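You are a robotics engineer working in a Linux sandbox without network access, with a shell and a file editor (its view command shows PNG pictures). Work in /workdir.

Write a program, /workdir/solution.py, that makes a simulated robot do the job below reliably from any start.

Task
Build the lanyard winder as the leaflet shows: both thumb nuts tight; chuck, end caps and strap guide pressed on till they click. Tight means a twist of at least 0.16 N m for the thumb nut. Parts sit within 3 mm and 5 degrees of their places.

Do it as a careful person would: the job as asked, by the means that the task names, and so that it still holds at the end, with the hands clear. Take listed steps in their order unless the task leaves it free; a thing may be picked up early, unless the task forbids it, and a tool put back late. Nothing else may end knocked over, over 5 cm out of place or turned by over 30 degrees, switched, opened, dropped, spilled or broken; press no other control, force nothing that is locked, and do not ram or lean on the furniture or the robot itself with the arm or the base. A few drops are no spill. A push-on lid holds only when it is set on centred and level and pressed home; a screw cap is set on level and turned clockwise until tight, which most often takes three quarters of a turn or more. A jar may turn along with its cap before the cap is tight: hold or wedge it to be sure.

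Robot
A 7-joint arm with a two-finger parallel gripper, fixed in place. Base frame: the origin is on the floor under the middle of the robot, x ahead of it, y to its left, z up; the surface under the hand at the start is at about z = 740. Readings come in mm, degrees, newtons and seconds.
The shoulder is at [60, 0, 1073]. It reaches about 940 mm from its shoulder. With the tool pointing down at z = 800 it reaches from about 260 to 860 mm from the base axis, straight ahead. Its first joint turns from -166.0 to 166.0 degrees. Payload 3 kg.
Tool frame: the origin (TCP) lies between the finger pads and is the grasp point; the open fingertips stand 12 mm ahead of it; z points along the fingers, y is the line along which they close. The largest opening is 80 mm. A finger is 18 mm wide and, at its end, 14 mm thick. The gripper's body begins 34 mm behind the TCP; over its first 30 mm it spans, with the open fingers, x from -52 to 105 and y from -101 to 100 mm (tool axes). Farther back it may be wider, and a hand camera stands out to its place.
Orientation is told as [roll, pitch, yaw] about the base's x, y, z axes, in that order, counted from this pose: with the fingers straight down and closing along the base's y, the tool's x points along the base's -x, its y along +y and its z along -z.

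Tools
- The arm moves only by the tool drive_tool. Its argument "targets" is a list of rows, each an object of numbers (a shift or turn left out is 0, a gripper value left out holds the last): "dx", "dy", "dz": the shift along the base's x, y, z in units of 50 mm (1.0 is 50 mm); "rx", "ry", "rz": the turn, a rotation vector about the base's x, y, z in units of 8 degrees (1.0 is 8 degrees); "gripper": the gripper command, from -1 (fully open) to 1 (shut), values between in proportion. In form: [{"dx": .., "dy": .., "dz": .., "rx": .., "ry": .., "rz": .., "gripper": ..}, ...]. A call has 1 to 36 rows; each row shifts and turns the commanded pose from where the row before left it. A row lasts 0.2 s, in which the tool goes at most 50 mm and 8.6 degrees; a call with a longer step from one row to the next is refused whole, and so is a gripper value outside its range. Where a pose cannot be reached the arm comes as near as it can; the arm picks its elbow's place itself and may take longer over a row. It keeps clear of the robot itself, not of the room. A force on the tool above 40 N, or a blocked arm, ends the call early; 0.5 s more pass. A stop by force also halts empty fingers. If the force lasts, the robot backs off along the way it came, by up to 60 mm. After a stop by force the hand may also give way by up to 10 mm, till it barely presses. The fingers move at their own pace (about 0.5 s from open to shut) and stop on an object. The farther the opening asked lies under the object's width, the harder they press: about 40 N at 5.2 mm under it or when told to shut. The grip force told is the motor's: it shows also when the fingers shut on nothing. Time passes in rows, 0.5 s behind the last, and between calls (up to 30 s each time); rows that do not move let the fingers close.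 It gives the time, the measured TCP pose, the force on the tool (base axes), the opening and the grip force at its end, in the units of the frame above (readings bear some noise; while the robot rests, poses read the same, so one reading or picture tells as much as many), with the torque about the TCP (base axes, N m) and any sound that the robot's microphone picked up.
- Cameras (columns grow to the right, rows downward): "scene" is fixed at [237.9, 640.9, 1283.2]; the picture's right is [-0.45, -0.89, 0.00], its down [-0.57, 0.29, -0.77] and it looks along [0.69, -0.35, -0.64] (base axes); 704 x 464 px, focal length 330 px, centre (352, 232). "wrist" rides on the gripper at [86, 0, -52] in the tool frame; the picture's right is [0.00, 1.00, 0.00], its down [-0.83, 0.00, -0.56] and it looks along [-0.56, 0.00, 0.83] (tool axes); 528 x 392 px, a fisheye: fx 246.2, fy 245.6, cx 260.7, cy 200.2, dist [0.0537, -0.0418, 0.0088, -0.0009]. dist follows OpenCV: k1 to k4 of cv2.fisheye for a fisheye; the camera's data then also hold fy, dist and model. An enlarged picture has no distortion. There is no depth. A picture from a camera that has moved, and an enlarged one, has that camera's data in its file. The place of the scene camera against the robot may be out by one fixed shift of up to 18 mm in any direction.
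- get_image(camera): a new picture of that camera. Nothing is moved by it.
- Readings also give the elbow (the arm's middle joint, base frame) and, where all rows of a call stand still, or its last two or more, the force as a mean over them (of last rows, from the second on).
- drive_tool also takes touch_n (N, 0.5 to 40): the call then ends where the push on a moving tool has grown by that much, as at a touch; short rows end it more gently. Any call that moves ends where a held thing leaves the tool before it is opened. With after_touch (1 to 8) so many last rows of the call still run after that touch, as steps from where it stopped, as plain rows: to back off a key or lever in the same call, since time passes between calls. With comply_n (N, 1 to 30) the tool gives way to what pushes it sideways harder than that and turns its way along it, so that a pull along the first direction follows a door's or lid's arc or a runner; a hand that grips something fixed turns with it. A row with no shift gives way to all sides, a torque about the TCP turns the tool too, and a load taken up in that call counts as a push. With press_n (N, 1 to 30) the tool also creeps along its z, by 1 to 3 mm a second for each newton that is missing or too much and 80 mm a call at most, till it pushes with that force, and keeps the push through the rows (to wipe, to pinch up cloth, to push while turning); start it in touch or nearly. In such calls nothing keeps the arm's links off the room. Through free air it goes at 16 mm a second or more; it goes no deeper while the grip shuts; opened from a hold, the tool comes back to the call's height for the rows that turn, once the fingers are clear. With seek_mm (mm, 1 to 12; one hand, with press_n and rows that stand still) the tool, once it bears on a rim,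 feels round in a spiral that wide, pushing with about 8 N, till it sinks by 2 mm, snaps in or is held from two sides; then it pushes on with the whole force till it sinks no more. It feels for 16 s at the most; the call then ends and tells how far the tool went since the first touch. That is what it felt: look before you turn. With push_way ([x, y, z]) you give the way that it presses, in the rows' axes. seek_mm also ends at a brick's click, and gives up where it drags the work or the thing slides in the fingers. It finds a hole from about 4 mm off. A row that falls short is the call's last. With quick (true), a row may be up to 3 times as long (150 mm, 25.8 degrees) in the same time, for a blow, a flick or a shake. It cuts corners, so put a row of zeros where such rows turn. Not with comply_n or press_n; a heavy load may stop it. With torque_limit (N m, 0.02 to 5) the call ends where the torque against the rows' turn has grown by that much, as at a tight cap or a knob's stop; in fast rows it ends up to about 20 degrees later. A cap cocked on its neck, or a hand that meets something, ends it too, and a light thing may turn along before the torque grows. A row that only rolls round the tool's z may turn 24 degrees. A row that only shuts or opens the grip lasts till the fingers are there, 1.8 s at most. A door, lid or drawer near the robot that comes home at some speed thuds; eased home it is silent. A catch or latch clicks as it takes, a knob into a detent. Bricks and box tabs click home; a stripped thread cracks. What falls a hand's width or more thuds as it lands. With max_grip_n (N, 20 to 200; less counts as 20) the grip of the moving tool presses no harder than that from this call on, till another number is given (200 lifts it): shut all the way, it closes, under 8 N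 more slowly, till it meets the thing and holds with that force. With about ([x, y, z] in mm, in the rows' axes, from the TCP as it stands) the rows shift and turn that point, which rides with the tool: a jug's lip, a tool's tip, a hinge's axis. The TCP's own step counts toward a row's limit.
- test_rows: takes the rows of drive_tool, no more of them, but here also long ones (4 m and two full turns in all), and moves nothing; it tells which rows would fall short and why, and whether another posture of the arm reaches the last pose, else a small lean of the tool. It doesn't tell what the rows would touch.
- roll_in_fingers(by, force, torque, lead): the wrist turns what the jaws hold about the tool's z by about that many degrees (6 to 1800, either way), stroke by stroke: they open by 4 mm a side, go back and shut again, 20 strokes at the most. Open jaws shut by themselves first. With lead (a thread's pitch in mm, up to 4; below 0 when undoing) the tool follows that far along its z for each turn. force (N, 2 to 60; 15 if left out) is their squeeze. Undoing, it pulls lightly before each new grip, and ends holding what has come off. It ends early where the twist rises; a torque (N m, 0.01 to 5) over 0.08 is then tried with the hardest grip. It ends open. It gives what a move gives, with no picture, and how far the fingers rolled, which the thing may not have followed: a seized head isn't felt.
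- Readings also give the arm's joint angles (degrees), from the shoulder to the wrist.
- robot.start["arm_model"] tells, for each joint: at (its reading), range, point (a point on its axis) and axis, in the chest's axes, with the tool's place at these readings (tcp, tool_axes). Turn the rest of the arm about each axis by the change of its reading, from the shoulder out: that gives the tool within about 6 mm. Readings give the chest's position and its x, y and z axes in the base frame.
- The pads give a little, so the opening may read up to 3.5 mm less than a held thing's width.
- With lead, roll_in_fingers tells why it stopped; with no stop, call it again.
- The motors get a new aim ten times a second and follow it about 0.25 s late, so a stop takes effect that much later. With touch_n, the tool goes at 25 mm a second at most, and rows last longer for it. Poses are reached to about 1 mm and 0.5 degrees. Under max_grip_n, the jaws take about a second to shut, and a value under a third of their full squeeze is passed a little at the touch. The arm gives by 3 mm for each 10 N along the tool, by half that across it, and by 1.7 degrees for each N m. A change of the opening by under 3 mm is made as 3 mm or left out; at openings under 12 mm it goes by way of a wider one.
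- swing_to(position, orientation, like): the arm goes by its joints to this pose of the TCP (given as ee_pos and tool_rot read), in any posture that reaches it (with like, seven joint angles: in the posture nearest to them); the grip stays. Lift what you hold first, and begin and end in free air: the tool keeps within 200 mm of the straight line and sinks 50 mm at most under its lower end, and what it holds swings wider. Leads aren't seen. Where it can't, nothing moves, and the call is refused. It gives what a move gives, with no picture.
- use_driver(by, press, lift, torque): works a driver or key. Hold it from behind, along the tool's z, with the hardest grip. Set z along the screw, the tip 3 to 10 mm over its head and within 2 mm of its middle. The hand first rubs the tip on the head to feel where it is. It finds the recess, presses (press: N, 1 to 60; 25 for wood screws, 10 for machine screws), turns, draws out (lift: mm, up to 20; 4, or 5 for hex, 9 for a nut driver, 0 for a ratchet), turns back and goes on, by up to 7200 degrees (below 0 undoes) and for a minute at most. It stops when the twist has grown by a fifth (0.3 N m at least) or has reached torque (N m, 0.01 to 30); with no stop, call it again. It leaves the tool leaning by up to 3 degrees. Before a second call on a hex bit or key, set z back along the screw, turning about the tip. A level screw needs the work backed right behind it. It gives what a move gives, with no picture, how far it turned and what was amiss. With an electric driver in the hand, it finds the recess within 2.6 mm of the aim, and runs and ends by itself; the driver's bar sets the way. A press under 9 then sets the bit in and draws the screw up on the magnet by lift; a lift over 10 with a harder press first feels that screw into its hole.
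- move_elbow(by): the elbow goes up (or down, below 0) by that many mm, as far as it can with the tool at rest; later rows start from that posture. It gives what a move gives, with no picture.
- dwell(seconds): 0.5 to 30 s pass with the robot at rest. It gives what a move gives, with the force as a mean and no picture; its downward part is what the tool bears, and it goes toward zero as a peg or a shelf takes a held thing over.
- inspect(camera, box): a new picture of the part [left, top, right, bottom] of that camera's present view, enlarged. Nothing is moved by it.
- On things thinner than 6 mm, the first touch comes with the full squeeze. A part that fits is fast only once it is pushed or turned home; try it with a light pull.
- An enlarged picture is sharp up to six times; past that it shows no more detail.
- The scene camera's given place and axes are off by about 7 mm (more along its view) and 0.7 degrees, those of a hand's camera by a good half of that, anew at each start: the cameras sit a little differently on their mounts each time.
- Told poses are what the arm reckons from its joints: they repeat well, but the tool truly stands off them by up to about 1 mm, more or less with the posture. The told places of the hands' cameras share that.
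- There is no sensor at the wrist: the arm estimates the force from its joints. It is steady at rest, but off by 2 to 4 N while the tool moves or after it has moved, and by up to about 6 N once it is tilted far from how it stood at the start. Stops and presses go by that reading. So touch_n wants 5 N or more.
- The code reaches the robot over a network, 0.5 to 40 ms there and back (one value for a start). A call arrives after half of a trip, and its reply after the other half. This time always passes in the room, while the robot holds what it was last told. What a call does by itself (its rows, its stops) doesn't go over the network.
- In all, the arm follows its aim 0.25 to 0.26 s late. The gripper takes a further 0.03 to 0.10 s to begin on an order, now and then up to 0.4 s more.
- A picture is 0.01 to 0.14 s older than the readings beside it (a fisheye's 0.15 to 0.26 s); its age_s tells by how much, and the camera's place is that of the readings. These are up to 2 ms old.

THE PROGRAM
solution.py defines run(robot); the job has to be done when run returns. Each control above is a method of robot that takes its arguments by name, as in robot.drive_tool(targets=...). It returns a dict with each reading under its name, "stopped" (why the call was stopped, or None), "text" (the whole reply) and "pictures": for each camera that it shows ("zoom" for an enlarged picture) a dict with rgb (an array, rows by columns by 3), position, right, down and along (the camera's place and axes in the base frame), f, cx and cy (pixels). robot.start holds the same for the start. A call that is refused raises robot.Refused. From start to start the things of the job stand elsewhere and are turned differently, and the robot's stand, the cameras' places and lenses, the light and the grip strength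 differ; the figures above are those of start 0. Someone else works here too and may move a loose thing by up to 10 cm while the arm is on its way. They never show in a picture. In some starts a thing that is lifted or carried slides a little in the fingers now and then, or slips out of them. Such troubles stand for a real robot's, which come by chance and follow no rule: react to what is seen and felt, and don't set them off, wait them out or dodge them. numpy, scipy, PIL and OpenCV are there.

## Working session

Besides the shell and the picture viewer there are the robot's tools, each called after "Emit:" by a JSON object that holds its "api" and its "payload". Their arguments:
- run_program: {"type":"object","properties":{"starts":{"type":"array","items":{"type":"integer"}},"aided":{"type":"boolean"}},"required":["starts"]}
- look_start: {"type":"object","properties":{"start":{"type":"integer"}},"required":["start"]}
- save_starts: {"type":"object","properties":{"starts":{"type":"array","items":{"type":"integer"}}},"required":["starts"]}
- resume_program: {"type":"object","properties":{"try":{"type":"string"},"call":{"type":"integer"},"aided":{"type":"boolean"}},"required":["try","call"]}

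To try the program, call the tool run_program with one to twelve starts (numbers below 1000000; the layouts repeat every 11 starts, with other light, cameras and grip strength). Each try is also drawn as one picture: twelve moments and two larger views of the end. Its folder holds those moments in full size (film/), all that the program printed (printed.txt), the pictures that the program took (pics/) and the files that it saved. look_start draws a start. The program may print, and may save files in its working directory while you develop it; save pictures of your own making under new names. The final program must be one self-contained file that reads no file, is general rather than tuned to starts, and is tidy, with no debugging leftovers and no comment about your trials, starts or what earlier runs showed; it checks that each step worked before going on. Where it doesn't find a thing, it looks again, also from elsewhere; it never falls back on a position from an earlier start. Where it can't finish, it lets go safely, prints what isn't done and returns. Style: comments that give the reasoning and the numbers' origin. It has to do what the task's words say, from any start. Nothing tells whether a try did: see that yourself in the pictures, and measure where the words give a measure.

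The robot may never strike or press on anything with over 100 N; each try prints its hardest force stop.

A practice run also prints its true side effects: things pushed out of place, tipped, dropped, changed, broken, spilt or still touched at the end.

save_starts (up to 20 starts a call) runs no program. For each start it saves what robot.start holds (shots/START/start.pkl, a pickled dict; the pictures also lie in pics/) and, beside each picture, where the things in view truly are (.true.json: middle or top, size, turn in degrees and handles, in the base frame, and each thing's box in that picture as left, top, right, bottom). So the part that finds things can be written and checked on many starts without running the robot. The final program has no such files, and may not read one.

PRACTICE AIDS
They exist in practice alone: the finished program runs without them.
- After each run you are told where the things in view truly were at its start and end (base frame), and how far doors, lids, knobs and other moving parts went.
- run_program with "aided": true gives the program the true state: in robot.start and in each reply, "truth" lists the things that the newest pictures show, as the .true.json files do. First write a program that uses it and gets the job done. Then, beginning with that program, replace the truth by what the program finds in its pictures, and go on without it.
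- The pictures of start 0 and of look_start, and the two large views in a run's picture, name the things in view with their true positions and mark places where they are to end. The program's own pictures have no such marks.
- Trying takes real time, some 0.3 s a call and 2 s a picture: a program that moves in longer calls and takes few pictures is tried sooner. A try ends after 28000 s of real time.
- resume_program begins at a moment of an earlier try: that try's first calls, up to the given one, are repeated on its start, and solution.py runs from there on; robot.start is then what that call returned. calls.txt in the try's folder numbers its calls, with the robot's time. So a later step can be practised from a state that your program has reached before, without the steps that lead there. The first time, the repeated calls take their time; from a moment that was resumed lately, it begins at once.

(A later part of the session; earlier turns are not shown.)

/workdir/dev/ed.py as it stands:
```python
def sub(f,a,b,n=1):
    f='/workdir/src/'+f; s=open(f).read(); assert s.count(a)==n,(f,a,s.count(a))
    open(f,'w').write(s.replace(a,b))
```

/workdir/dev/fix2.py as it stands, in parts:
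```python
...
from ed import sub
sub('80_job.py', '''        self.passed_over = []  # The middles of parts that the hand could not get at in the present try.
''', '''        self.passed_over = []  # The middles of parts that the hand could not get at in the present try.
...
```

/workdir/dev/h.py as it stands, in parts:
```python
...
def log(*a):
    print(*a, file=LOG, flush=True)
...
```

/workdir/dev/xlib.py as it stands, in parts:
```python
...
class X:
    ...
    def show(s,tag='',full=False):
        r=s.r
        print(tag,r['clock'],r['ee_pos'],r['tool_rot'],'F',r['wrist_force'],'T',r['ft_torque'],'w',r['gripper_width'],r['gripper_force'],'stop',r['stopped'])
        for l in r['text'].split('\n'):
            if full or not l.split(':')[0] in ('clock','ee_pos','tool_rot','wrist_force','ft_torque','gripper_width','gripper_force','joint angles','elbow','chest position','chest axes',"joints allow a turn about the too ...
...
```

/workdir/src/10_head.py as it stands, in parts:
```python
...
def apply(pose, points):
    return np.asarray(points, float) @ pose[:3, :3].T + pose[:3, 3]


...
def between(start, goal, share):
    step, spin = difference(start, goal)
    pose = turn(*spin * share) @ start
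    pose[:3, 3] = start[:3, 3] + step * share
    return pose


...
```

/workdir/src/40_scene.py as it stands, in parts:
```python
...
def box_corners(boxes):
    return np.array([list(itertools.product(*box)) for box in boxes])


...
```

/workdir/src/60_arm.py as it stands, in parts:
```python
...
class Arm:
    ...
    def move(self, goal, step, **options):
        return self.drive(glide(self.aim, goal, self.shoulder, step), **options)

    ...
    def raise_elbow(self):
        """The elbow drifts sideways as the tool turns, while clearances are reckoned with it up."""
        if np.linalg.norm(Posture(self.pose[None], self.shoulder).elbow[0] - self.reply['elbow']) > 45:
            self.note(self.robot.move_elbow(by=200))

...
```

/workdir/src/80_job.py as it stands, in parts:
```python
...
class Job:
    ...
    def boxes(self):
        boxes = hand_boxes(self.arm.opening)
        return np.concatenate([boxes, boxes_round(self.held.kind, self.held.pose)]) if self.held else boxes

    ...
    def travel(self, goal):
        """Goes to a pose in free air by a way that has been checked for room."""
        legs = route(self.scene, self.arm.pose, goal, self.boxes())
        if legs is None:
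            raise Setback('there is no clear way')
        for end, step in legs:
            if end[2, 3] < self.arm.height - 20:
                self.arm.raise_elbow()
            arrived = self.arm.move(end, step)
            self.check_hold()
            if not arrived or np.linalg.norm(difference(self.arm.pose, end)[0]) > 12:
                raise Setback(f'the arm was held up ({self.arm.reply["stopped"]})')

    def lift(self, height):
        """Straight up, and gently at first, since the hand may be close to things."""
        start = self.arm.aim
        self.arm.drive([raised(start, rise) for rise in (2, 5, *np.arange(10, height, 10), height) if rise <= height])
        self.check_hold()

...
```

Emit:
{"api": "run_program", "payload": {"starts": [113,112,114,116]}}

```text
start 113: the program ran to its end; ended at 2367 s after 1726 calls; force stops 0; side effects: none; picture: runs/035_start113/film.png
truly, at the start (base frame, mm): brass bush middle [698.0, -100.0, 745.0], turned 102.0 degrees; brass bush middle [548.0, -237.0, 745.0], turned 4.0 degrees; brass bush middle [398.0, -309.0, 745.0], turned 121.0 degrees; crank wheel middle [902.0, -291.0, 765.0], turned 21.0 degrees; white gear middle [807.0, -47.0, 752.0], turned 124.0 degrees; blue gear middle [619.0, -161.0, 756.0], turned -150.0 degrees; guide roller middle [580.0, -554.0, 754.0], turned 5.0 degrees; guide roller middle [441.0, -635.0, 754.0], turned 92.0 degrees; guide roller middle [312.0, -376.0, 754.0], turned -95.0 degrees; thumb nut middle [211.0, -453.0, 747.0], turned -14.0 degrees; thumb nut middle [344.0, -536.0, 747.0], turned 30.0 degrees; card chuck middle [288.0, -814.0, 752.0], turned 18.0 degrees; end cap middle [360.0, -600.0, 747.0], turned -114.0 degrees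; end cap middle [275.0, -501.0, 747.0], turned 25.0 degrees; end cap middle [451.0, -702.0, 747.0], turned 26.0 degrees; strap guide middle [161.0, -728.0, 750.0], turned -157.0 degrees
truly, at the end (base frame, mm): crank wheel middle [630.0, -318.0, 790.0], turned -135.0 degrees; white gear middle [574.0, -374.0, 777.0], turned -169.0 degrees; blue gear middle [541.0, -406.0, 781.0], turned 70.0 degrees; guide roller middle [476.0, -429.0, 826.0], turned -124.0 degrees; guide roller middle [500.0, -488.0, 826.0], turned 109.0 degrees; guide roller middle [442.0, -463.0, 826.0], turned 91.0 degrees; thumb nut middle [574.0, -374.0, 805.0], turned -40.0 degrees; thumb nut middle [629.0, -318.0, 805.0], turned -112.0 degrees; card chuck middle [541.0, -406.0, 810.0], turned 45.0 degrees; end cap middle [476.0, -429.0, 848.0], turned 40.0 degrees; end cap middle [500.0, -487.0, 848.0], turned -147.0 degrees; end cap middle [442.0, -463.0, 848.0], turned 177.0 degrees; strap guide middle [463.0, -524.0, 821.0], turned 45.0 degrees; winder base middle [552.0, -396.0, 795.0], turned -135.0 degrees; winder leaflet middle [729.0, -597.0, 873.0], turned -134.0 degrees
INJECT brass bush [-178.  -35.   79.] row 5 of 9
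brass bush on gear post 1: the brass bush left the fingers
OK brass bush on gear post 1 80 s
INJECT brass bush [-154.  -50.   80.] row 3 of 9
brass bush on gear post 2: the brass bush left the fingers
OK brass bush on gear post 2 75 s
INJECT brass bush [-136.  -51.   79.] row 5 of 14
brass bush on gear post 3: the brass bush left the fingers
OK brass bush on gear post 3 76 s
crank wheel on gear post 1: the crank wheel is no longer where it was seen
INJECT crank wheel [-110.   -0.   76.] row 11 of 12
crank wheel on gear post 1: the crank wheel left the fingers
OK crank wheel on gear post 1 164 s
INJECT white gear [-32.  -0.  76.] row 11 of 12
white gear on gear post 2: the white gear left the fingers
OK white gear on gear post 2 134 s
INJECT blue gear [-136.  -77.  105.] row 8 of 24
blue gear on gear post 3: the blue gear left the fingers
OK blue gear on gear post 3 102 s
INJECT thumb nut [ 68. -24. 148.] row 6 of 14
thumb nut on gear post 1: the thumb nut left the fingers
OK thumb nut on gear post 1 87 s
INJECT thumb nut [  3. -22. 192.] row 8 of 15
thumb nut on gear post 2: the thumb nut left the fingers
OK thumb nut on gear post 2 110 s
INJECT chuck [-133.  -89.   96.] row 6 of 12
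chuck on the blue gear: the chuck left the fingers
OK chuck on the blue gear 163 s
INJECT roller [ 81.  16. 204.] row 5 of 13
roller on roller post 1: the roller left the fingers
OK roller on roller post 1 196 s
INJECT roller [114. -25. 203.] row 5 of 13
roller on roller post 2: the roller left the fingers
OK roller on roller post 2 86 s
INJECT roller [125. -30. 124.] row 12 of 13
roller on roller post 3: the roller left the fingers
OK roller on roller post 3 172 s
INJECT end cap [179. -11. 119.] row 5 of 10
end cap on roller post 1: the end cap left the fingers
OK end cap on roller post 1 153 s
INJECT end cap [185. -47. 119.] row 5 of 10
end cap on roller post 2: the end cap left the fingers
end cap on roller post 2: the end cap is not on its post
OK end cap on roller post 2 203 s
INJECT end cap [145. -10. 119.] row 15 of 18
end cap on roller post 3: the end cap left the fingers
end cap on roller post 3: the end cap is not on its post
OK end cap on roller post 3 281 s
INJECT strap guide [201. -10.  80.] row 12 of 16
strap guide on the square post: the strap guide left the fingers
OK strap guide on the square post 243 s

start 112: the program ran to its end; ended at 2579 s after 1889 calls; force stops 0; side effects: none; picture: runs/035_start112/film.png
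truly, at the start (base frame, mm): brass bush middle [593.0, -134.0, 745.0], turned -117.0 degrees; brass bush middle [617.0, 21.0, 745.0], turned 75.0 degrees; brass bush middle [917.0, -36.0, 745.0], turned -157.0 degrees; crank wheel middle [857.0, -140.0, 765.0], turned 155.0 degrees; white gear middle [621.0, -78.0, 752.0], turned 37.0 degrees; blue gear middle [716.0, -172.0, 756.0], turned -121.0 degrees; guide roller middle [622.0, -471.0, 754.0], turned -155.0 degrees; guide roller middle [506.0, -632.0, 754.0], turned 160.0 degrees; guide roller middle [390.0, -258.0, 754.0], turned 127.0 degrees; thumb nut middle [124.0, -614.0, 747.0], turned 147.0 degrees; thumb nut middle [478.0, -233.0, 747.0], turned 19.0 degrees; card chuck middle [361.0, -640.0, 752.0], turned -38.0 degrees; end cap middle [312.0, -481.0, 747.0], turned 34.0 degrees; end cap middle [422.0, -585.0, 747.0], turned -142.0 degrees; end cap middle [336.0, -509.0, 747.0], turned -8.0 degrees; strap guide middle [408.0, -691.0, 750.0], turned 32.0 degrees
truly, at the end (base frame, mm): crank wheel middle [665.0, -283.0, 790.0], turned -134.0 degrees; white gear middle [609.0, -339.0, 777.0], turned 171.0 degrees; blue gear middle [577.0, -370.0, 781.0], turned 172.0 degrees; guide roller middle [512.0, -394.0, 826.0], turned -87.0 degrees; guide roller middle [477.0, -428.0, 826.0], turned -175.0 degrees; guide roller middle [535.0, -452.0, 826.0], turned -56.0 degrees; thumb nut middle [609.0, -338.0, 805.0], turned 45.0 degrees; thumb nut middle [665.0, -283.0, 805.0], turned 60.0 degrees; card chuck middle [577.0, -370.0, 810.0], turned 45.0 degrees; end cap middle [511.0, -394.0, 848.0], turned 60.0 degrees; end cap middle [535.0, -452.0, 848.0], turned -13.0 degrees; strap guide middle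 [499.0, -489.0, 821.0], turned 45.0 degrees; winder base middle [587.0, -361.0, 795.0], turned -135.0 degrees; winder leaflet middle [790.0, -535.0, 873.0], turned -133.0 degrees
.] row 18 of 22
brass bush on gear post 3: the brass bush left the fingers
OK brass bush on gear post 3 118 s
INJECT crank wheel [-132.    3.   75.] row 10 of 12
crank wheel on gear post 1: the crank wheel left the fingers
crank wheel on gear post 1: the crank wheel is no longer where it was seen
crank wheel on gear post 1: the crank wheel left the fingers
OK crank wheel on gear post 1 202 s
INJECT white gear [-115.  -84.   74.] row 5 of 10
white gear on gear post 2: the white gear left the fingers
OK white gear on gear post 2 100 s
INJECT blue gear [-100.  -22.  106.] row 12 of 25
blue gear on gear post 3: the blue gear left the fingers
blue gear on gear post 3: the blue gear left the fingers
OK blue gear on gear post 3 178 s
INJECT thumb nut [-78. -56.  78.] row 4 of 8
thumb nut on gear post 1: the thumb nut left the fingers
OK thumb nut on gear post 1 72 s
thumb nut on gear post 2: the thumb nut is no longer where it was seen
INJECT thumb nut [-32.  -0. 154.] row 18 of 22
thumb nut on gear post 2: the thumb nut left the fingers
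OK thumb nut on gear post 2 101 s
INJECT chuck [-84. -74.  95.] row 6 of 11
chuck on the blue gear: the chuck left the fingers
OK chuck on the blue gear 168 s
INJECT roller [ 58.  76. 115.] row 2 of 7
roller on roller post 1: the roller left the fingers
OK roller on roller post 1 78 s
INJECT roller [101.  28. 124.] row 12 of 13
roller on roller post 2: the roller left the fingers
OK roller on roller post 2 78 s
INJECT roller [156.  11. 121.] row 7 of 10
roller on roller post 3: the roller left the fingers
OK roller on roller post 3 149 s
INJECT end cap [179. -51. 119.] row 5 of 10
end cap on roller post 1: the end cap left the fingers
end cap on roller post 1: the end cap is not on its post
end cap on roller post 1: the end cap is not on its post
OK end cap on roller post 1 286 s
INJECT end cap [101.  28. 124.] row 7 of 8
end cap on roller post 2: the end cap left the fingers
OK end cap on roller post 2 139 s
end cap on roller post 3: no end cap can be found or reached
end cap on roller post 3: no end cap can be found or reached
end cap on roller post 3: no end cap can be found or reached
end cap on roller post 3: no end cap can be found or reached
end cap on roller post 3: no end cap can be found or reached
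FAILED end cap on roller post 3 end cap on roller post 3 failed 5 times
INJECT strap guide [173.  14.  82.] row 8 of 10
strap guide on the square post: the strap guide left the fingers
OK strap guide on the square post 166 s

start 114: the program ran to its end; ended at 3583 s after 2665 calls; force stops 0; side effects: none; picture: runs/035_start114/film.png
truly, at the start (base frame, mm): brass bush middle [463.0, 216.0, 745.0], turned -148.0 degrees; brass bush middle [441.0, 11.0, 745.0], turned -2.0 degrees; brass bush middle [718.0, 268.0, 745.0], turned -5.0 degrees; crank wheel middle [824.0, 417.0, 765.0], turned -38.0 degrees; white gear middle [580.0, 412.0, 752.0], turned -96.0 degrees; blue gear middle [573.0, 554.0, 756.0], turned -33.0 degrees; guide roller middle [785.0, -166.0, 754.0], turned 2.0 degrees; guide roller middle [642.0, -195.0, 754.0], turned -2.0 degrees; guide roller middle [589.0, -213.0, 754.0], turned 135.0 degrees; thumb nut middle [495.0, -73.0, 747.0], turned 39.0 degrees; thumb nut middle [665.0, -433.0, 747.0], turned -77.0 degrees; card chuck middle [471.0, -294.0, 752.0], turned 165.0 degrees; end cap middle [762.0, 17.0, 747.0], turned -144.0 degrees; end cap middle [744.0, -103.0, 747.0], turned 128.0 degrees; end cap middle [561.0, -410.0, 747.0], turned 5.0 degrees; strap guide middle [698.0, -365.0, 750.0], turned 38.0 degrees
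truly, at the end (base frame, mm): brass bush middle [620.0, 91.0, 759.0], turned -177.0 degrees; crank wheel middle [620.0, 170.0, 790.0], turned -91.0 degrees; white gear middle [437.0, 321.0, 757.0], turned -115.0 degrees; blue gear middle [620.0, 46.0, 781.0], turned 101.0 degrees; guide roller middle [648.0, -41.0, 826.0], turned 99.0 degrees; guide roller middle [639.0, -73.0, 768.0], turned 115.0 degrees; guide roller middle [590.0, -17.0, 826.0], turned 174.0 degrees; thumb nut middle [620.0, 91.0, 805.0], turned -171.0 degrees; thumb nut middle [620.0, 170.0, 805.0], turned 23.0 degrees; card chuck middle [452.0, 390.0, 752.0], turned -11.0 degrees; end cap middle [590.0, -17.0, 848.0], turned -125.0 degrees; end cap middle [620.0, -59.0, 762.0], turned 4.0 degrees; end cap middle [648.0, -41.0, 848.0], turned 88.0 degrees; strap guide middle [648.0, -93.0, 821.0], turned 90.0 degrees; winder base middle [620.0, 60.0, 795.0], turned -90.0 degrees; winder leaflet middle [886.0, 102.0, 873.0], turned -90.0 degrees
d
FAILED white gear on gear post 2 white gear on gear post 2 failed 5 times
INJECT blue gear [-173.  -18.  106.] row 13 of 23
blue gear on gear post 3: the blue gear left the fingers
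OK blue gear on gear post 3 104 s
INJECT thumb nut [-29. -42.  78.] row 6 of 11
thumb nut on gear post 1: the thumb nut left the fingers
OK thumb nut on gear post 1 93 s
INJECT thumb nut [-108.  -33.  114.] row 7 of 12
thumb nut on gear post 2: the thumb nut left the fingers
OK thumb nut on gear post 2 182 s
INJECT chuck [ 14.  -0. 123.] row 13 of 16
chuck on the blue gear: the chuck left the fingers
chuck on the blue gear: the hand met something on its way to the chuck
chuck on the blue gear: the hand met something on its way to the chuck
chuck on the blue gear: the hand met something on its way to the chuck
chuck on the blue gear: the hand met something on its way to the chuck
FAILED chuck on the blue gear chuck on the blue gear failed 5 times
INJECT roller [ 77. -30. 202.] row 8 of 12
roller on roller post 1: the roller left the fingers
OK roller on roller post 1 120 s
INJECT roller [119.  48. 122.] row 7 of 9
roller on roller post 2: the roller left the fingers
OK roller on roller post 2 112 s
roller on roller post 3: the roller is no longer where it was seen
INJECT roller [125. -30. 124.] row 14 of 15
roller on roller post 3: the roller left the fingers
roller on roller post 3: no roller can be found or reached
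roller on roller post 3: no roller can be found or reached
roller on roller post 3: no roller can be found or reached
FAILED roller on roller post 3 roller on roller post 3 failed 5 times
INJECT end cap [ 77. -30. 150.] row 11 of 13
end cap on roller post 1: the end cap left the fingers
OK end cap on roller post 1 94 s
INJECT end cap [180.  10. 115.] row 12 of 16
end cap on roller post 2: the end cap left the fingers
end cap on roller post 2: the end cap is not on its post
OK end cap on roller post 2 228 s
INJECT end cap [ 19.  32. 121.] row 14 of 22
end cap on roller post 3: the end cap left the fingers
end cap on roller post 3: no end cap can be found or reached
end cap on roller post 3: no end cap can be found or reached
end cap on roller post 3: no end cap can be found or reached
end cap on roller post 3: no end cap can be found or reached
FAILED end cap on roller post 3 end cap on roller post 3 failed 5 times
INJECT strap guide [153.  28.  84.] row 9 of 10
strap guide on the square post: the strap guide left the fingers
OK strap guide on the square post 187 s

start 116: the program ran to its end; ended at 2910 s after 2195 calls; force stops 1, the hardest at 92 N; side effects: none; picture: runs/035_start116/film.png
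truly, at the start (base frame, mm): brass bush middle [502.0, 55.0, 745.0], turned -63.0 degrees; brass bush middle [442.0, 195.0, 745.0], turned -32.0 degrees; brass bush middle [536.0, 440.0, 745.0], turned 87.0 degrees; crank wheel middle [738.0, 415.0, 765.0], turned -89.0 degrees; white gear middle [591.0, 271.0, 752.0], turned -50.0 degrees; blue gear middle [503.0, 303.0, 756.0], turned -21.0 degrees; guide roller middle [618.0, -254.0, 754.0], turned -125.0 degrees; guide roller middle [703.0, -219.0, 754.0], turned -65.0 degrees; guide roller middle [492.0, -298.0, 754.0], turned 122.0 degrees; thumb nut middle [737.0, -287.0, 747.0], turned 168.0 degrees; thumb nut middle [395.0, -285.0, 747.0], turned -8.0 degrees; card chuck middle [508.0, -488.0, 752.0], turned 81.0 degrees; end cap middle [535.0, -238.0, 747.0], turned -96.0 degrees; end cap middle [526.0, -388.0, 747.0], turned 156.0 degrees; strap guide middle [653.0, -328.0, 750.0], turned 72.0 degrees
truly, at the end (base frame, mm): brass bush middle [620.0, 41.0, 759.0], turned -52.0 degrees; brass bush middle [620.0, -4.0, 759.0], turned 119.0 degrees; crank wheel middle [620.0, 120.0, 790.0], turned -91.0 degrees; white gear middle [330.0, 88.0, 753.0], turned 42.0 degrees; blue gear middle [620.0, -4.0, 781.0], turned 155.0 degrees; guide roller middle [648.0, -91.0, 826.0], turned 30.0 degrees; guide roller middle [590.0, -67.0, 826.0], turned -26.0 degrees; guide roller middle [590.0, -115.0, 826.0], turned -4.0 degrees; thumb nut middle [620.0, 120.0, 805.0], turned -142.0 degrees; thumb nut middle [620.0, 41.0, 805.0], turned 24.0 degrees; card chuck middle [620.0, -4.0, 810.0], turned -90.0 degrees; end cap middle [343.0, 70.0, 748.0], turned -34.0 degrees; end cap middle [590.0, -67.0, 848.0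], turned 106.0 degrees; end cap middle [648.0, -91.0, 848.0], turned 176.0 degrees; strap guide middle [648.0, -143.0, 821.0], turned -90.0 degrees; winder base middle [620.0, 10.0, 795.0], turned -90.0 degrees
 75.] row 9 of 12
crank wheel on gear post 1: the crank wheel left the fingers
crank wheel on gear post 1: the crank wheel left the fingers
OK crank wheel on gear post 1 193 s
INJECT white gear [-112.   -9.  105.] row 12 of 21
white gear on gear post 2: the white gear left the fingers
white gear on gear post 2: no white gear can be found or reached
white gear on gear post 2: no white gear can be found or reached
white gear on gear post 2: the arm was held up (None)
white gear on gear post 2: the arm was held up (None)
FAILED white gear on gear post 2 white gear on gear post 2 failed 5 times
INJECT blue gear [14. -0. 84.] row 21 of 23
blue gear on gear post 3: the blue gear left the fingers
OK blue gear on gear post 3 165 s
INJECT thumb nut [-110.   -0.  102.] row 14 of 16
thumb nut on gear post 1: the thumb nut left the fingers
OK thumb nut on gear post 1 50 s
INJECT thumb nut [ -7. -16. 193.] row 9 of 16
thumb nut on gear post 2: the thumb nut left the fingers
OK thumb nut on gear post 2 112 s
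INJECT chuck [-54. -23.  96.] row 10 of 14
chuck on the blue gear: the chuck left the fingers
OK chuck on the blue gear 263 s
INJECT roller [163.  34. 117.] row 4 of 9
roller on roller post 1: the roller left the fingers
OK roller on roller post 1 79 s
INJECT roller [155.  18. 120.] row 5 of 8
roller on roller post 2: the roller left the fingers
roller on roller post 2: the roller is no longer where it was seen
OK roller on roller post 2 110 s
INJECT roller [171. -55. 121.] row 7 of 10
roller on roller post 3: the roller left the fingers
OK roller on roller post 3 76 s
INJECT end cap [175. -62. 119.] row 4 of 9
end cap on roller post 1: the end cap left the fingers
OK end cap on roller post 1 127 s
INJECT end cap [ 44.  10. 118.] row 14 of 17
end cap on roller post 2: the end cap left the fingers
OK end cap on roller post 2 130 s
end cap on roller post 3: no end cap can be found or reached
end cap on roller post 3: no end cap can be found or reached
end cap on roller post 3: the arm was held up (None)
end cap on roller post 3: the arm was held up (None)
end cap on roller post 3: the arm was held up (stopped in row 4: the force on the tool passed its limit at 92 N (the readings are from after the stop); the commanded pose is now the measured one)
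FAILED end cap on roller post 3 end cap on roller post 3 failed 5 times
INJECT strap guide [176.  11.  82.] row 7 of 9
strap guide on the square post: the strap guide left the fingers
OK strap guide on the square post 162 s
```

```bash
cd /workdir; n=$(grep -n "92 N" runs/035_start116/log.txt | head -1 | cut -d: -f1); sed -n "$((n-42)),$((n+6))p" runs/035_start116/log.txt | sed 's/np.float64//g; s/ T[-0-9. ]* w/ w/; s/out of reach, approached as far as the arm can/OOR/' | cut -c1-230
```

```text
  #2040 d {8} t2701 P541.1 101.8 1018.8 R0.2 9.8 12.4 F-0.2 1.5 0.2 w49.8/0   @j [38, -1, -26, 126, 0, 65, 0]
  #2041 dwell {seconds: 0.5} t2702 P541.2 102.0 1018.7 R0.1 9.9 12.0 F-0.3 1.5 0.1 w49.8/0   @j [38, -1, -26, 126, 0, 65, 0]
  #2042 inspect
take_in []
  #2043 d {6} t2704 P570.8 55.8 1018.4 R0.1 10.2 52.2 F0.6 1.0 1.7 w49.8/0   @j [36, 2, -27, 123, -7, 63, -40]
  #2044 dwell {seconds: 0.5} t2706 P570.7 55.9 1018.6 R0.1 10.2 52.1 F0.6 1.3 1.8 w49.8/0   @j [36, 2, -27, 123, -7, 63, -40]
  #2045 inspect
take_in []
  #2046 d {12} t2708 P548.8 156.7 1019.1 R-0.2 10.1 -28.5 F-0.2 -1.2 0.6 w49.8/0   @j [38, 2, -22, 124, 8, 63, 40]
  #2047 dwell {seconds: 0.5} t2710 P549.4 156.4 1019.1 R-0.2 10.1 -28.3 F-0.4 -0.9 0.8 w49.8/0   @j [38, 2, -22, 123, 8, 63, 39]
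  #2048 inspect
take_in []
find_askew end cap [619.82 118.9  739.3 ] None
  #2049 d {6} t2712 P540.6 -88.0 1019.1 R0.5 10.0 -10.1 F-0.1 1.0 -0.3 w49.8/0   @j [23, -1, -34, 126, 0, 65, 0]
  #2050 dwell {seconds: 0.5} t2713 P540.8 -87.3 1019.2 R0.3 9.9 -10.2 F0.0 0.7 0.3 w49.8/0   @j [23, -2, -34, 126, 0, 65, 0]
  #2051 inspect
take_in []
  #2052 d {6} t2715 P549.4 -140.4 1018.9 R-0.1 10.0 30.0 F-0.2 2.6 0.5 w49.8/0   @j [21, 1, -35, 124, -7, 62, -40]
  #2053 dwell {seconds: 0.5} t2716 P549.4 -140.2 1018.9 R-0.2 10.0 29.7 F-0.2 2.7 0.5 w49.8/0   @j [21, 1, -35, 124, -7, 62, -40]
  #2054 inspect
take_in []
  #2055 d {12} t2719 P567.9 -39.5 1018.9 R0.3 9.8 -50.3 F-1.3 -1.7 0.2 w49.8/0   @j [23, 1, -30, 125, 8, 62, 39]
  #2056 dwell {seconds: 0.5} t2720 P567.9 -39.6 1019.0 R0.3 9.9 -50.1 F-1.0 -1.1 0.2 w49.8/0   @j [23, 1, -30, 125, 8, 62, 39]
  #2057 inspect
take_in []
find_askew end cap [ 619.17 -101.1   739.46] None
  #2058 d {20} t2725 P449.8 354.7 1073.0 R-0.2 10.2 89.5 F0.9 -0.5 0.6 w49.8/0   @j [48, 0, -3, 116, -8, 70, -42]
  #2059 dwell {seconds: 0.5} t2726 P449.9 354.5 1072.9 R-0.2 10.1 89.4 F1.1 -0.2 0.7 w49.8/0   @j [48, 0, -3, 116, -8, 70, -42]
  #2060 inspect
take_in []
  #2061 d {5} t2727 P415.6 135.3 1072.6 R0.2 9.9 71.2 F0.8 2.6 0.4 w49.8/0   @j [42, -26, -16, 143, -14, 71, -38]
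  #2062 dwell {seconds: 0.5} t2728 P415.6 135.5 1073.1 R0.2 10.1 71.2 F0.2 2.4 0.3 w49.8/0   @j [42, -26, -16, 143, -15, 71, -38]
  #2063 inspect
take_in [('end cap', [327.0, 83.0, 746.0], 0, (0.9))]
  #2064 d {8} t2731 P220.4 50.1 1096.6 R0.1 9.8 17.2 F0.6 0.7 0.6 w49.8/0   @j [25, -71, -5, 164, -4, 97, 6]
  #2065 dwell {seconds: 0.5} t2732 P220.8 50.3 1096.7 R0.1 10.0 17.4 F0.6 0.8 0.7 w49.8/0   @j [25, -71, -5, 164, -4, 97, 6]
  #2066 inspect
take_in [('end cap', [325.0, 82.0, 747.0], 90, (0.76))]
pick end cap [324.99  82.24 747.38] lean 20 cost 12 drop
  #2067 d {1 max_grip_n: 200} t2733 P220.8 50.3 1096.7 R0.1 10.0 17.4 F0.7 0.8 0.7 w29.7/0   @j [25, -71, -5, 164, -4, 97, 6]
  #2068 d {3} t2734 P242.1 56.5 1225.0 R0.1 9.9 17.4 F-0.5 0.0 -0.6 w29.7/0   @j [25, -59, -4, 141, -3, 108, 6]
  #2069 d {8} t2737 P343.7 121.6 905.4 R0.1 20.1 64.1 F-0.5 1.4 0.3 w29.7/0   @j [39, -15, -11, 160, -18, 52, -22]
  #2070 d {4} t2738 P325.7 83.6 791.5 R0.1 20.5 64.0 F0.1 1.4 1.5 w29.7/0 STOP stops so far: 1, the hardest at 92 N | stopped in row 4: the force on the tool passed its limit at 92 N (the readings are from after the stop); the com
PRINT end cap on roller post 3: the arm was held up (stopped in row 4: the force on the tool passed its limit at 92 N (the readings are from after the stop); the commanded pose is now the measured one)
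PRINT FAILED end cap on roller post 3 end cap on roller post 3 failed 5 times
  #2071 d {4} t2740 P325.5 83.4 835.1 R0.1 20.4 64.0 F0.4 1.4 -1.4 w29.7/0  stops so far: 1, the hardest at 92 N @j [34, -6, -13, 167, -25, 37, -20]
  #2072 d {27} t2746 P536.4 -85.8 994.3 R0.0 7.0 -12.3 F-1.9 -0.1 -1.4 w29.7/0  stops so far: 1, the hardest at 92 N @j [17, -2, -27, 131, -1, 58, 3]
  #2073 d {1} t2746 P531.7 -102.7 994.2 R0.1 10.0 -12.2 F-0.3 0.4 -0.3 w29.7/0  stops so far: 1, the hardest at 92 N @j [16, 0, -28, 129, 0, 61, 0]
  #2074 dwell {seconds: 0.5} t2747 P531.8 -102.8 994.1 R0.1 10.0 -12.2 F-0.3 0.4 -0.4 w29.7/0  stops so far: 1, the hardest at 92 N @j [16, 0, -28, 129, 0, 61, 0]
```

```bash
cd /workdir && cat > dev/show.sh <<'EOF'
#!/bin/bash
# show.sh RUN from to kind
grep -v '^  #' /workdir/runs/$1/log.txt | awk -v a="$2" -v b="$3" '$0 ~ a {f=1} f && $0 ~ b {print; exit} f{print}' | grep -v -E '^winder_in|^== state|aim reset|^see_mounted' | sed 's/np.float64//g' | grep -E "$4|PRINT|see_held" | sed -E "/^take_in/ s/.*(\('$4'[^)]*\)\)).*/  seen \1/" | cut -c1-150
EOF
chmod +x dev/show.sh; dev/show.sh 035_start114 "===== white gear" "FAILED white" "white gear" | head -60; echo; dev/show.sh 035_start116 "===== white gear" "FAILED white" "white gear" | head -40
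```

```text
===== white gear on gear post 2 real 316 cpu 35
  seen ('white gear', [581.0, 412.0, 752.0], 0, (1.09))
pick white gear [580.52 411.92 751.62] lean 5 cost 7 
PRINT INJECT white gear [-112.  -10.  106.] row 7 of 12
PRINT white gear on gear post 2: the white gear left the fingers
  seen ('white gear', [615.0, 315.0, 757.0], 134, (0.75))
  seen ('white gear', [617.0, 313.0, 757.0], 134, (0.97))
find_askew white gear [615.3 131.2 753.6] (array([613.06, 312.74, 766.47]), 117)
===== white gear on gear post 2 real 350 cpu 48
pick white gear [613.06 312.74 766.47] lean 42 cost 14 drop
see_held 0.045795110101567636 shift [-0.15 -0.18 -0.18] turn [ 2.78 -0.16  0.25]
  seen ('white gear', [445.0, 344.0, 757.0], 134, (0.79))
pick white gear [445.27 343.92 757.22] lean 33 cost 36 drop
PRINT white gear on gear post 2: the white gear is no longer where it was seen
  seen ('white gear', [444.0, 348.0, 752.0], 0, (0.81))
  seen ('white gear', [451.0, 342.0, 752.0], 0, (0.78))
find_askew white gear [442.  340.5 739.6] None
===== white gear on gear post 2 real 417 cpu 64
  seen ('white gear', [448.0, 346.0, 752.0], 0, (0.79))
  seen ('white gear', [444.0, 348.0, 752.0], 0, (0.84))
  seen ('white gear', [450.0, 342.0, 752.0], 0, (0.8))
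find_askew white gear [450.63 341.69 751.63] None
  seen ('white gear', [446.0, 339.0, 752.0], 0, (0.77))
find_askew white gear [620.53 169.51 739.53] None
find_askew white gear [620.01 -50.49 739.67] None
  seen ('white gear', [443.0, 341.0, 752.0], 180, (0.99))
PRINT white gear on gear post 2: no white gear can be found or reached
find_askew white gear [687.2 310.7 739.6] None
===== white gear on gear post 2 real 549 cpu 99
  seen ('white gear', [446.0, 340.0, 752.0], 0, (0.79))
  seen ('white gear', [448.0, 347.0, 752.0], 0, (0.76))
find_askew white gear [620.53 169.51 739.53] None
find_askew white gear [620.01 -50.49 739.67] None
  seen ('white gear', [443.0, 341.0, 752.0], 180, (0.98))
PRINT white gear on gear post 2: no white gear can be found or reached
find_askew white gear [686.6 312.4 739.6] None
===== white gear on gear post 2 real 659 cpu 128
  seen ('white gear', [445.0, 340.0, 752.0], 180, (0.79))
find_askew white gear [620.53 169.51 739.53] None
find_askew white gear [620.01 -50.49 739.67] None
  seen ('white gear', [443.0, 341.0, 752.0], 180, (1.03))
PRINT white gear on gear post 2: no white gear can be found or reached
PRINT FAILED white gear on gear post 2 white gear on gear post 2 failed 5 times

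===== white gear on gear post 2 real 453 cpu 67
  seen ('white gear', [592.0, 271.0, 751.0], 0, (1.03))
  seen ('white gear', [592.0, 271.0, 751.0], 0, (1.03))
pick white gear [591.91 270.54 751.37] lean 10 cost 9 
PRINT INJECT white gear [-112.   -9.  105.] row 12 of 21
PRINT white gear on gear post 2: the white gear left the fingers
find_askew white gear [611.2  107.7  753.38] None
===== white gear on gear post 2 real 500 cpu 79
find_askew white gear [611.76 107.51 765.38] None
find_askew white gear [619.82 118.9  739.3 ] None
find_askew white gear [ 619.17 -101.1   739.46] None
  seen ('white gear', [313.0, 98.0, 757.0], 134, (0.87))
PRINT white gear on gear post 2: no white gear can be found or reached
find_askew white gear [702.6  357.7  739.38] None
===== white gear on gear post 2 real 619 cpu 110
find_askew white gear [619.82 118.9  739.3 ] None
find_askew white gear [ 619.17 -101.1   739.46] None
  seen ('white gear', [313.0, 98.0, 757.0], 134, (0.86))
PRINT white gear on gear post 2: no white gear can be found or reached
find_askew white gear [702.9  358.3  739.38] None
===== white gear on gear post 2 real 726 cpu 135
PRINT white gear on gear post 2: the arm was held up (None)
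find_askew white gear [640.2  330.5  739.38] None
===== white gear on gear post 2 real 778 cpu 149
PRINT white gear on gear post 2: the arm was held up (None)
PRINT FAILED white gear on gear post 2 white gear on gear post 2 failed 5 times
```

```bash
cd /workdir && cat > dev/fix3.py <<'EOF'
import sys
sys.path.insert(0, 'dev')
from ed import sub
sub('80_job.py', '''            if end[2, 3] < self.arm.height - 20:
                self.arm.raise_elbow()
            arrived = self.arm.move(end, step)
''', '''            arrived = self.descend(end, step) if end[2, 3] < self.arm.height - 3 else self.arm.move(end, step)
''')
sub('80_job.py', '''    def lift(self, height):
''', '''    def descend(self, end, step):
        """A leg downward; tells whether it got to its end.

        The tallest part is 50 mm high and may have been moved under the hand unseen, so from 55 mm over
        the table on the hand goes at 20 mm a second and stops at a touch.
        """
        arm = self.arm
        drop = arm.height - end[2, 3]
        if drop > 20:
            arm.raise_elbow()
        low = self.scene.table + 55 - apply(end, box_corners(self.boxes()))[..., 2].min()
        if low <= 0:
            return arm.move(end, step)
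        return (low >= drop or arm.move(between(end, arm.aim, low / drop), step)) and arm.move(end, 4, touch_n=10)

    def lift(self, height):
''')
EOF
python dev/fix3.py; ls runs/035_start114 | grep -E "^o(3[2-9]|4[0-3])[0-9]_(pick|trouble)|^o[0-9]{3}_FAILED|^v(3[3-9]|4[0-5])[0-9]_" | tr '\n' ' '; grep -n "state drop4" runs/035_start114/log.txt runs/035_start116/log.txt
```

```text
o344_pick.png o369_pick.png o372_trouble.png o403_pick.png o422_trouble.png o756_FAILED.png v330_z.pkl v333_z.pkl v338_z.pkl v347_z.pkl v355_z.pkl v358_z.pkl v363_z.pkl v376_z.pkl v379_z.pkl v382_z.pkl v385_z.pkl v388_z.pkl v391_z.pkl v394_z.pkl v409_z.pkl v417_z.pkl v422_z.pkl v427_z.pkl v430_z.pkl v433_z.pkl v436_z.pkl v439_z.pkl v442_z.pkl v445_z.pkl v448_z.pkl v451_z.pkl v454_z.pkl v457_z.pkl runs/035_start114/log.txt:518:== state drop4 call 372
runs/035_start116/log.txt:665:== state drop4 call 479
```

```bash
cd /workdir && cat build.sh && ls && wc -l src/*.py && awk 'length>120' src/*.py | head && cat dev/fix3.py
```

```text
#!/bin/bash
cd /workdir; cat src/*.py "$@" > solution.py; python3 -m py_compile solution.py && wc -l solution.py
__pycache__
build.sh
dev
lg
pics
runs
shots
solution.py
src
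src_v1
src_v2
src_v3
src_v4
start0
v
    91 src/10_head.py
   202 src/20_shapes.py
   181 src/30_vision.py
   165 src/40_scene.py
   298 src/50_finding.py
   134 src/60_arm.py
   383 src/70_plans.py
   612 src/80_job.py
  2066 total
import sys
sys.path.insert(0, 'dev')
from ed import sub
sub('80_job.py', '''            if end[2, 3] < self.arm.height - 20:
                self.arm.raise_elbow()
            arrived = self.arm.move(end, step)
''', '''            arrived = self.descend(end, step) if end[2, 3] < self.arm.height - 3 else self.arm.move(end, step)
''')
sub('80_job.py', '''    def lift(self, height):
''', '''    def descend(self, end, step):
        """A leg downward; tells whether it got to its end.

        The tallest part is 50 mm high and may have been moved under the hand unseen, so from 55 mm over
        the table on the hand goes at 20 mm a second and stops at a touch.
        """
        arm = self.arm
        drop = arm.height - end[2, 3]
        if drop > 20:
            arm.raise_elbow()
        low = self.scene.table + 55 - apply(end, box_corners(self.boxes()))[..., 2].min()
        if low <= 0:
            return arm.move(end, step)
        return (low >= drop or arm.move(between(end, arm.aim, low / drop), step)) and arm.move(end, 4, touch_n=10)

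    def lift(self, height):
''')
```

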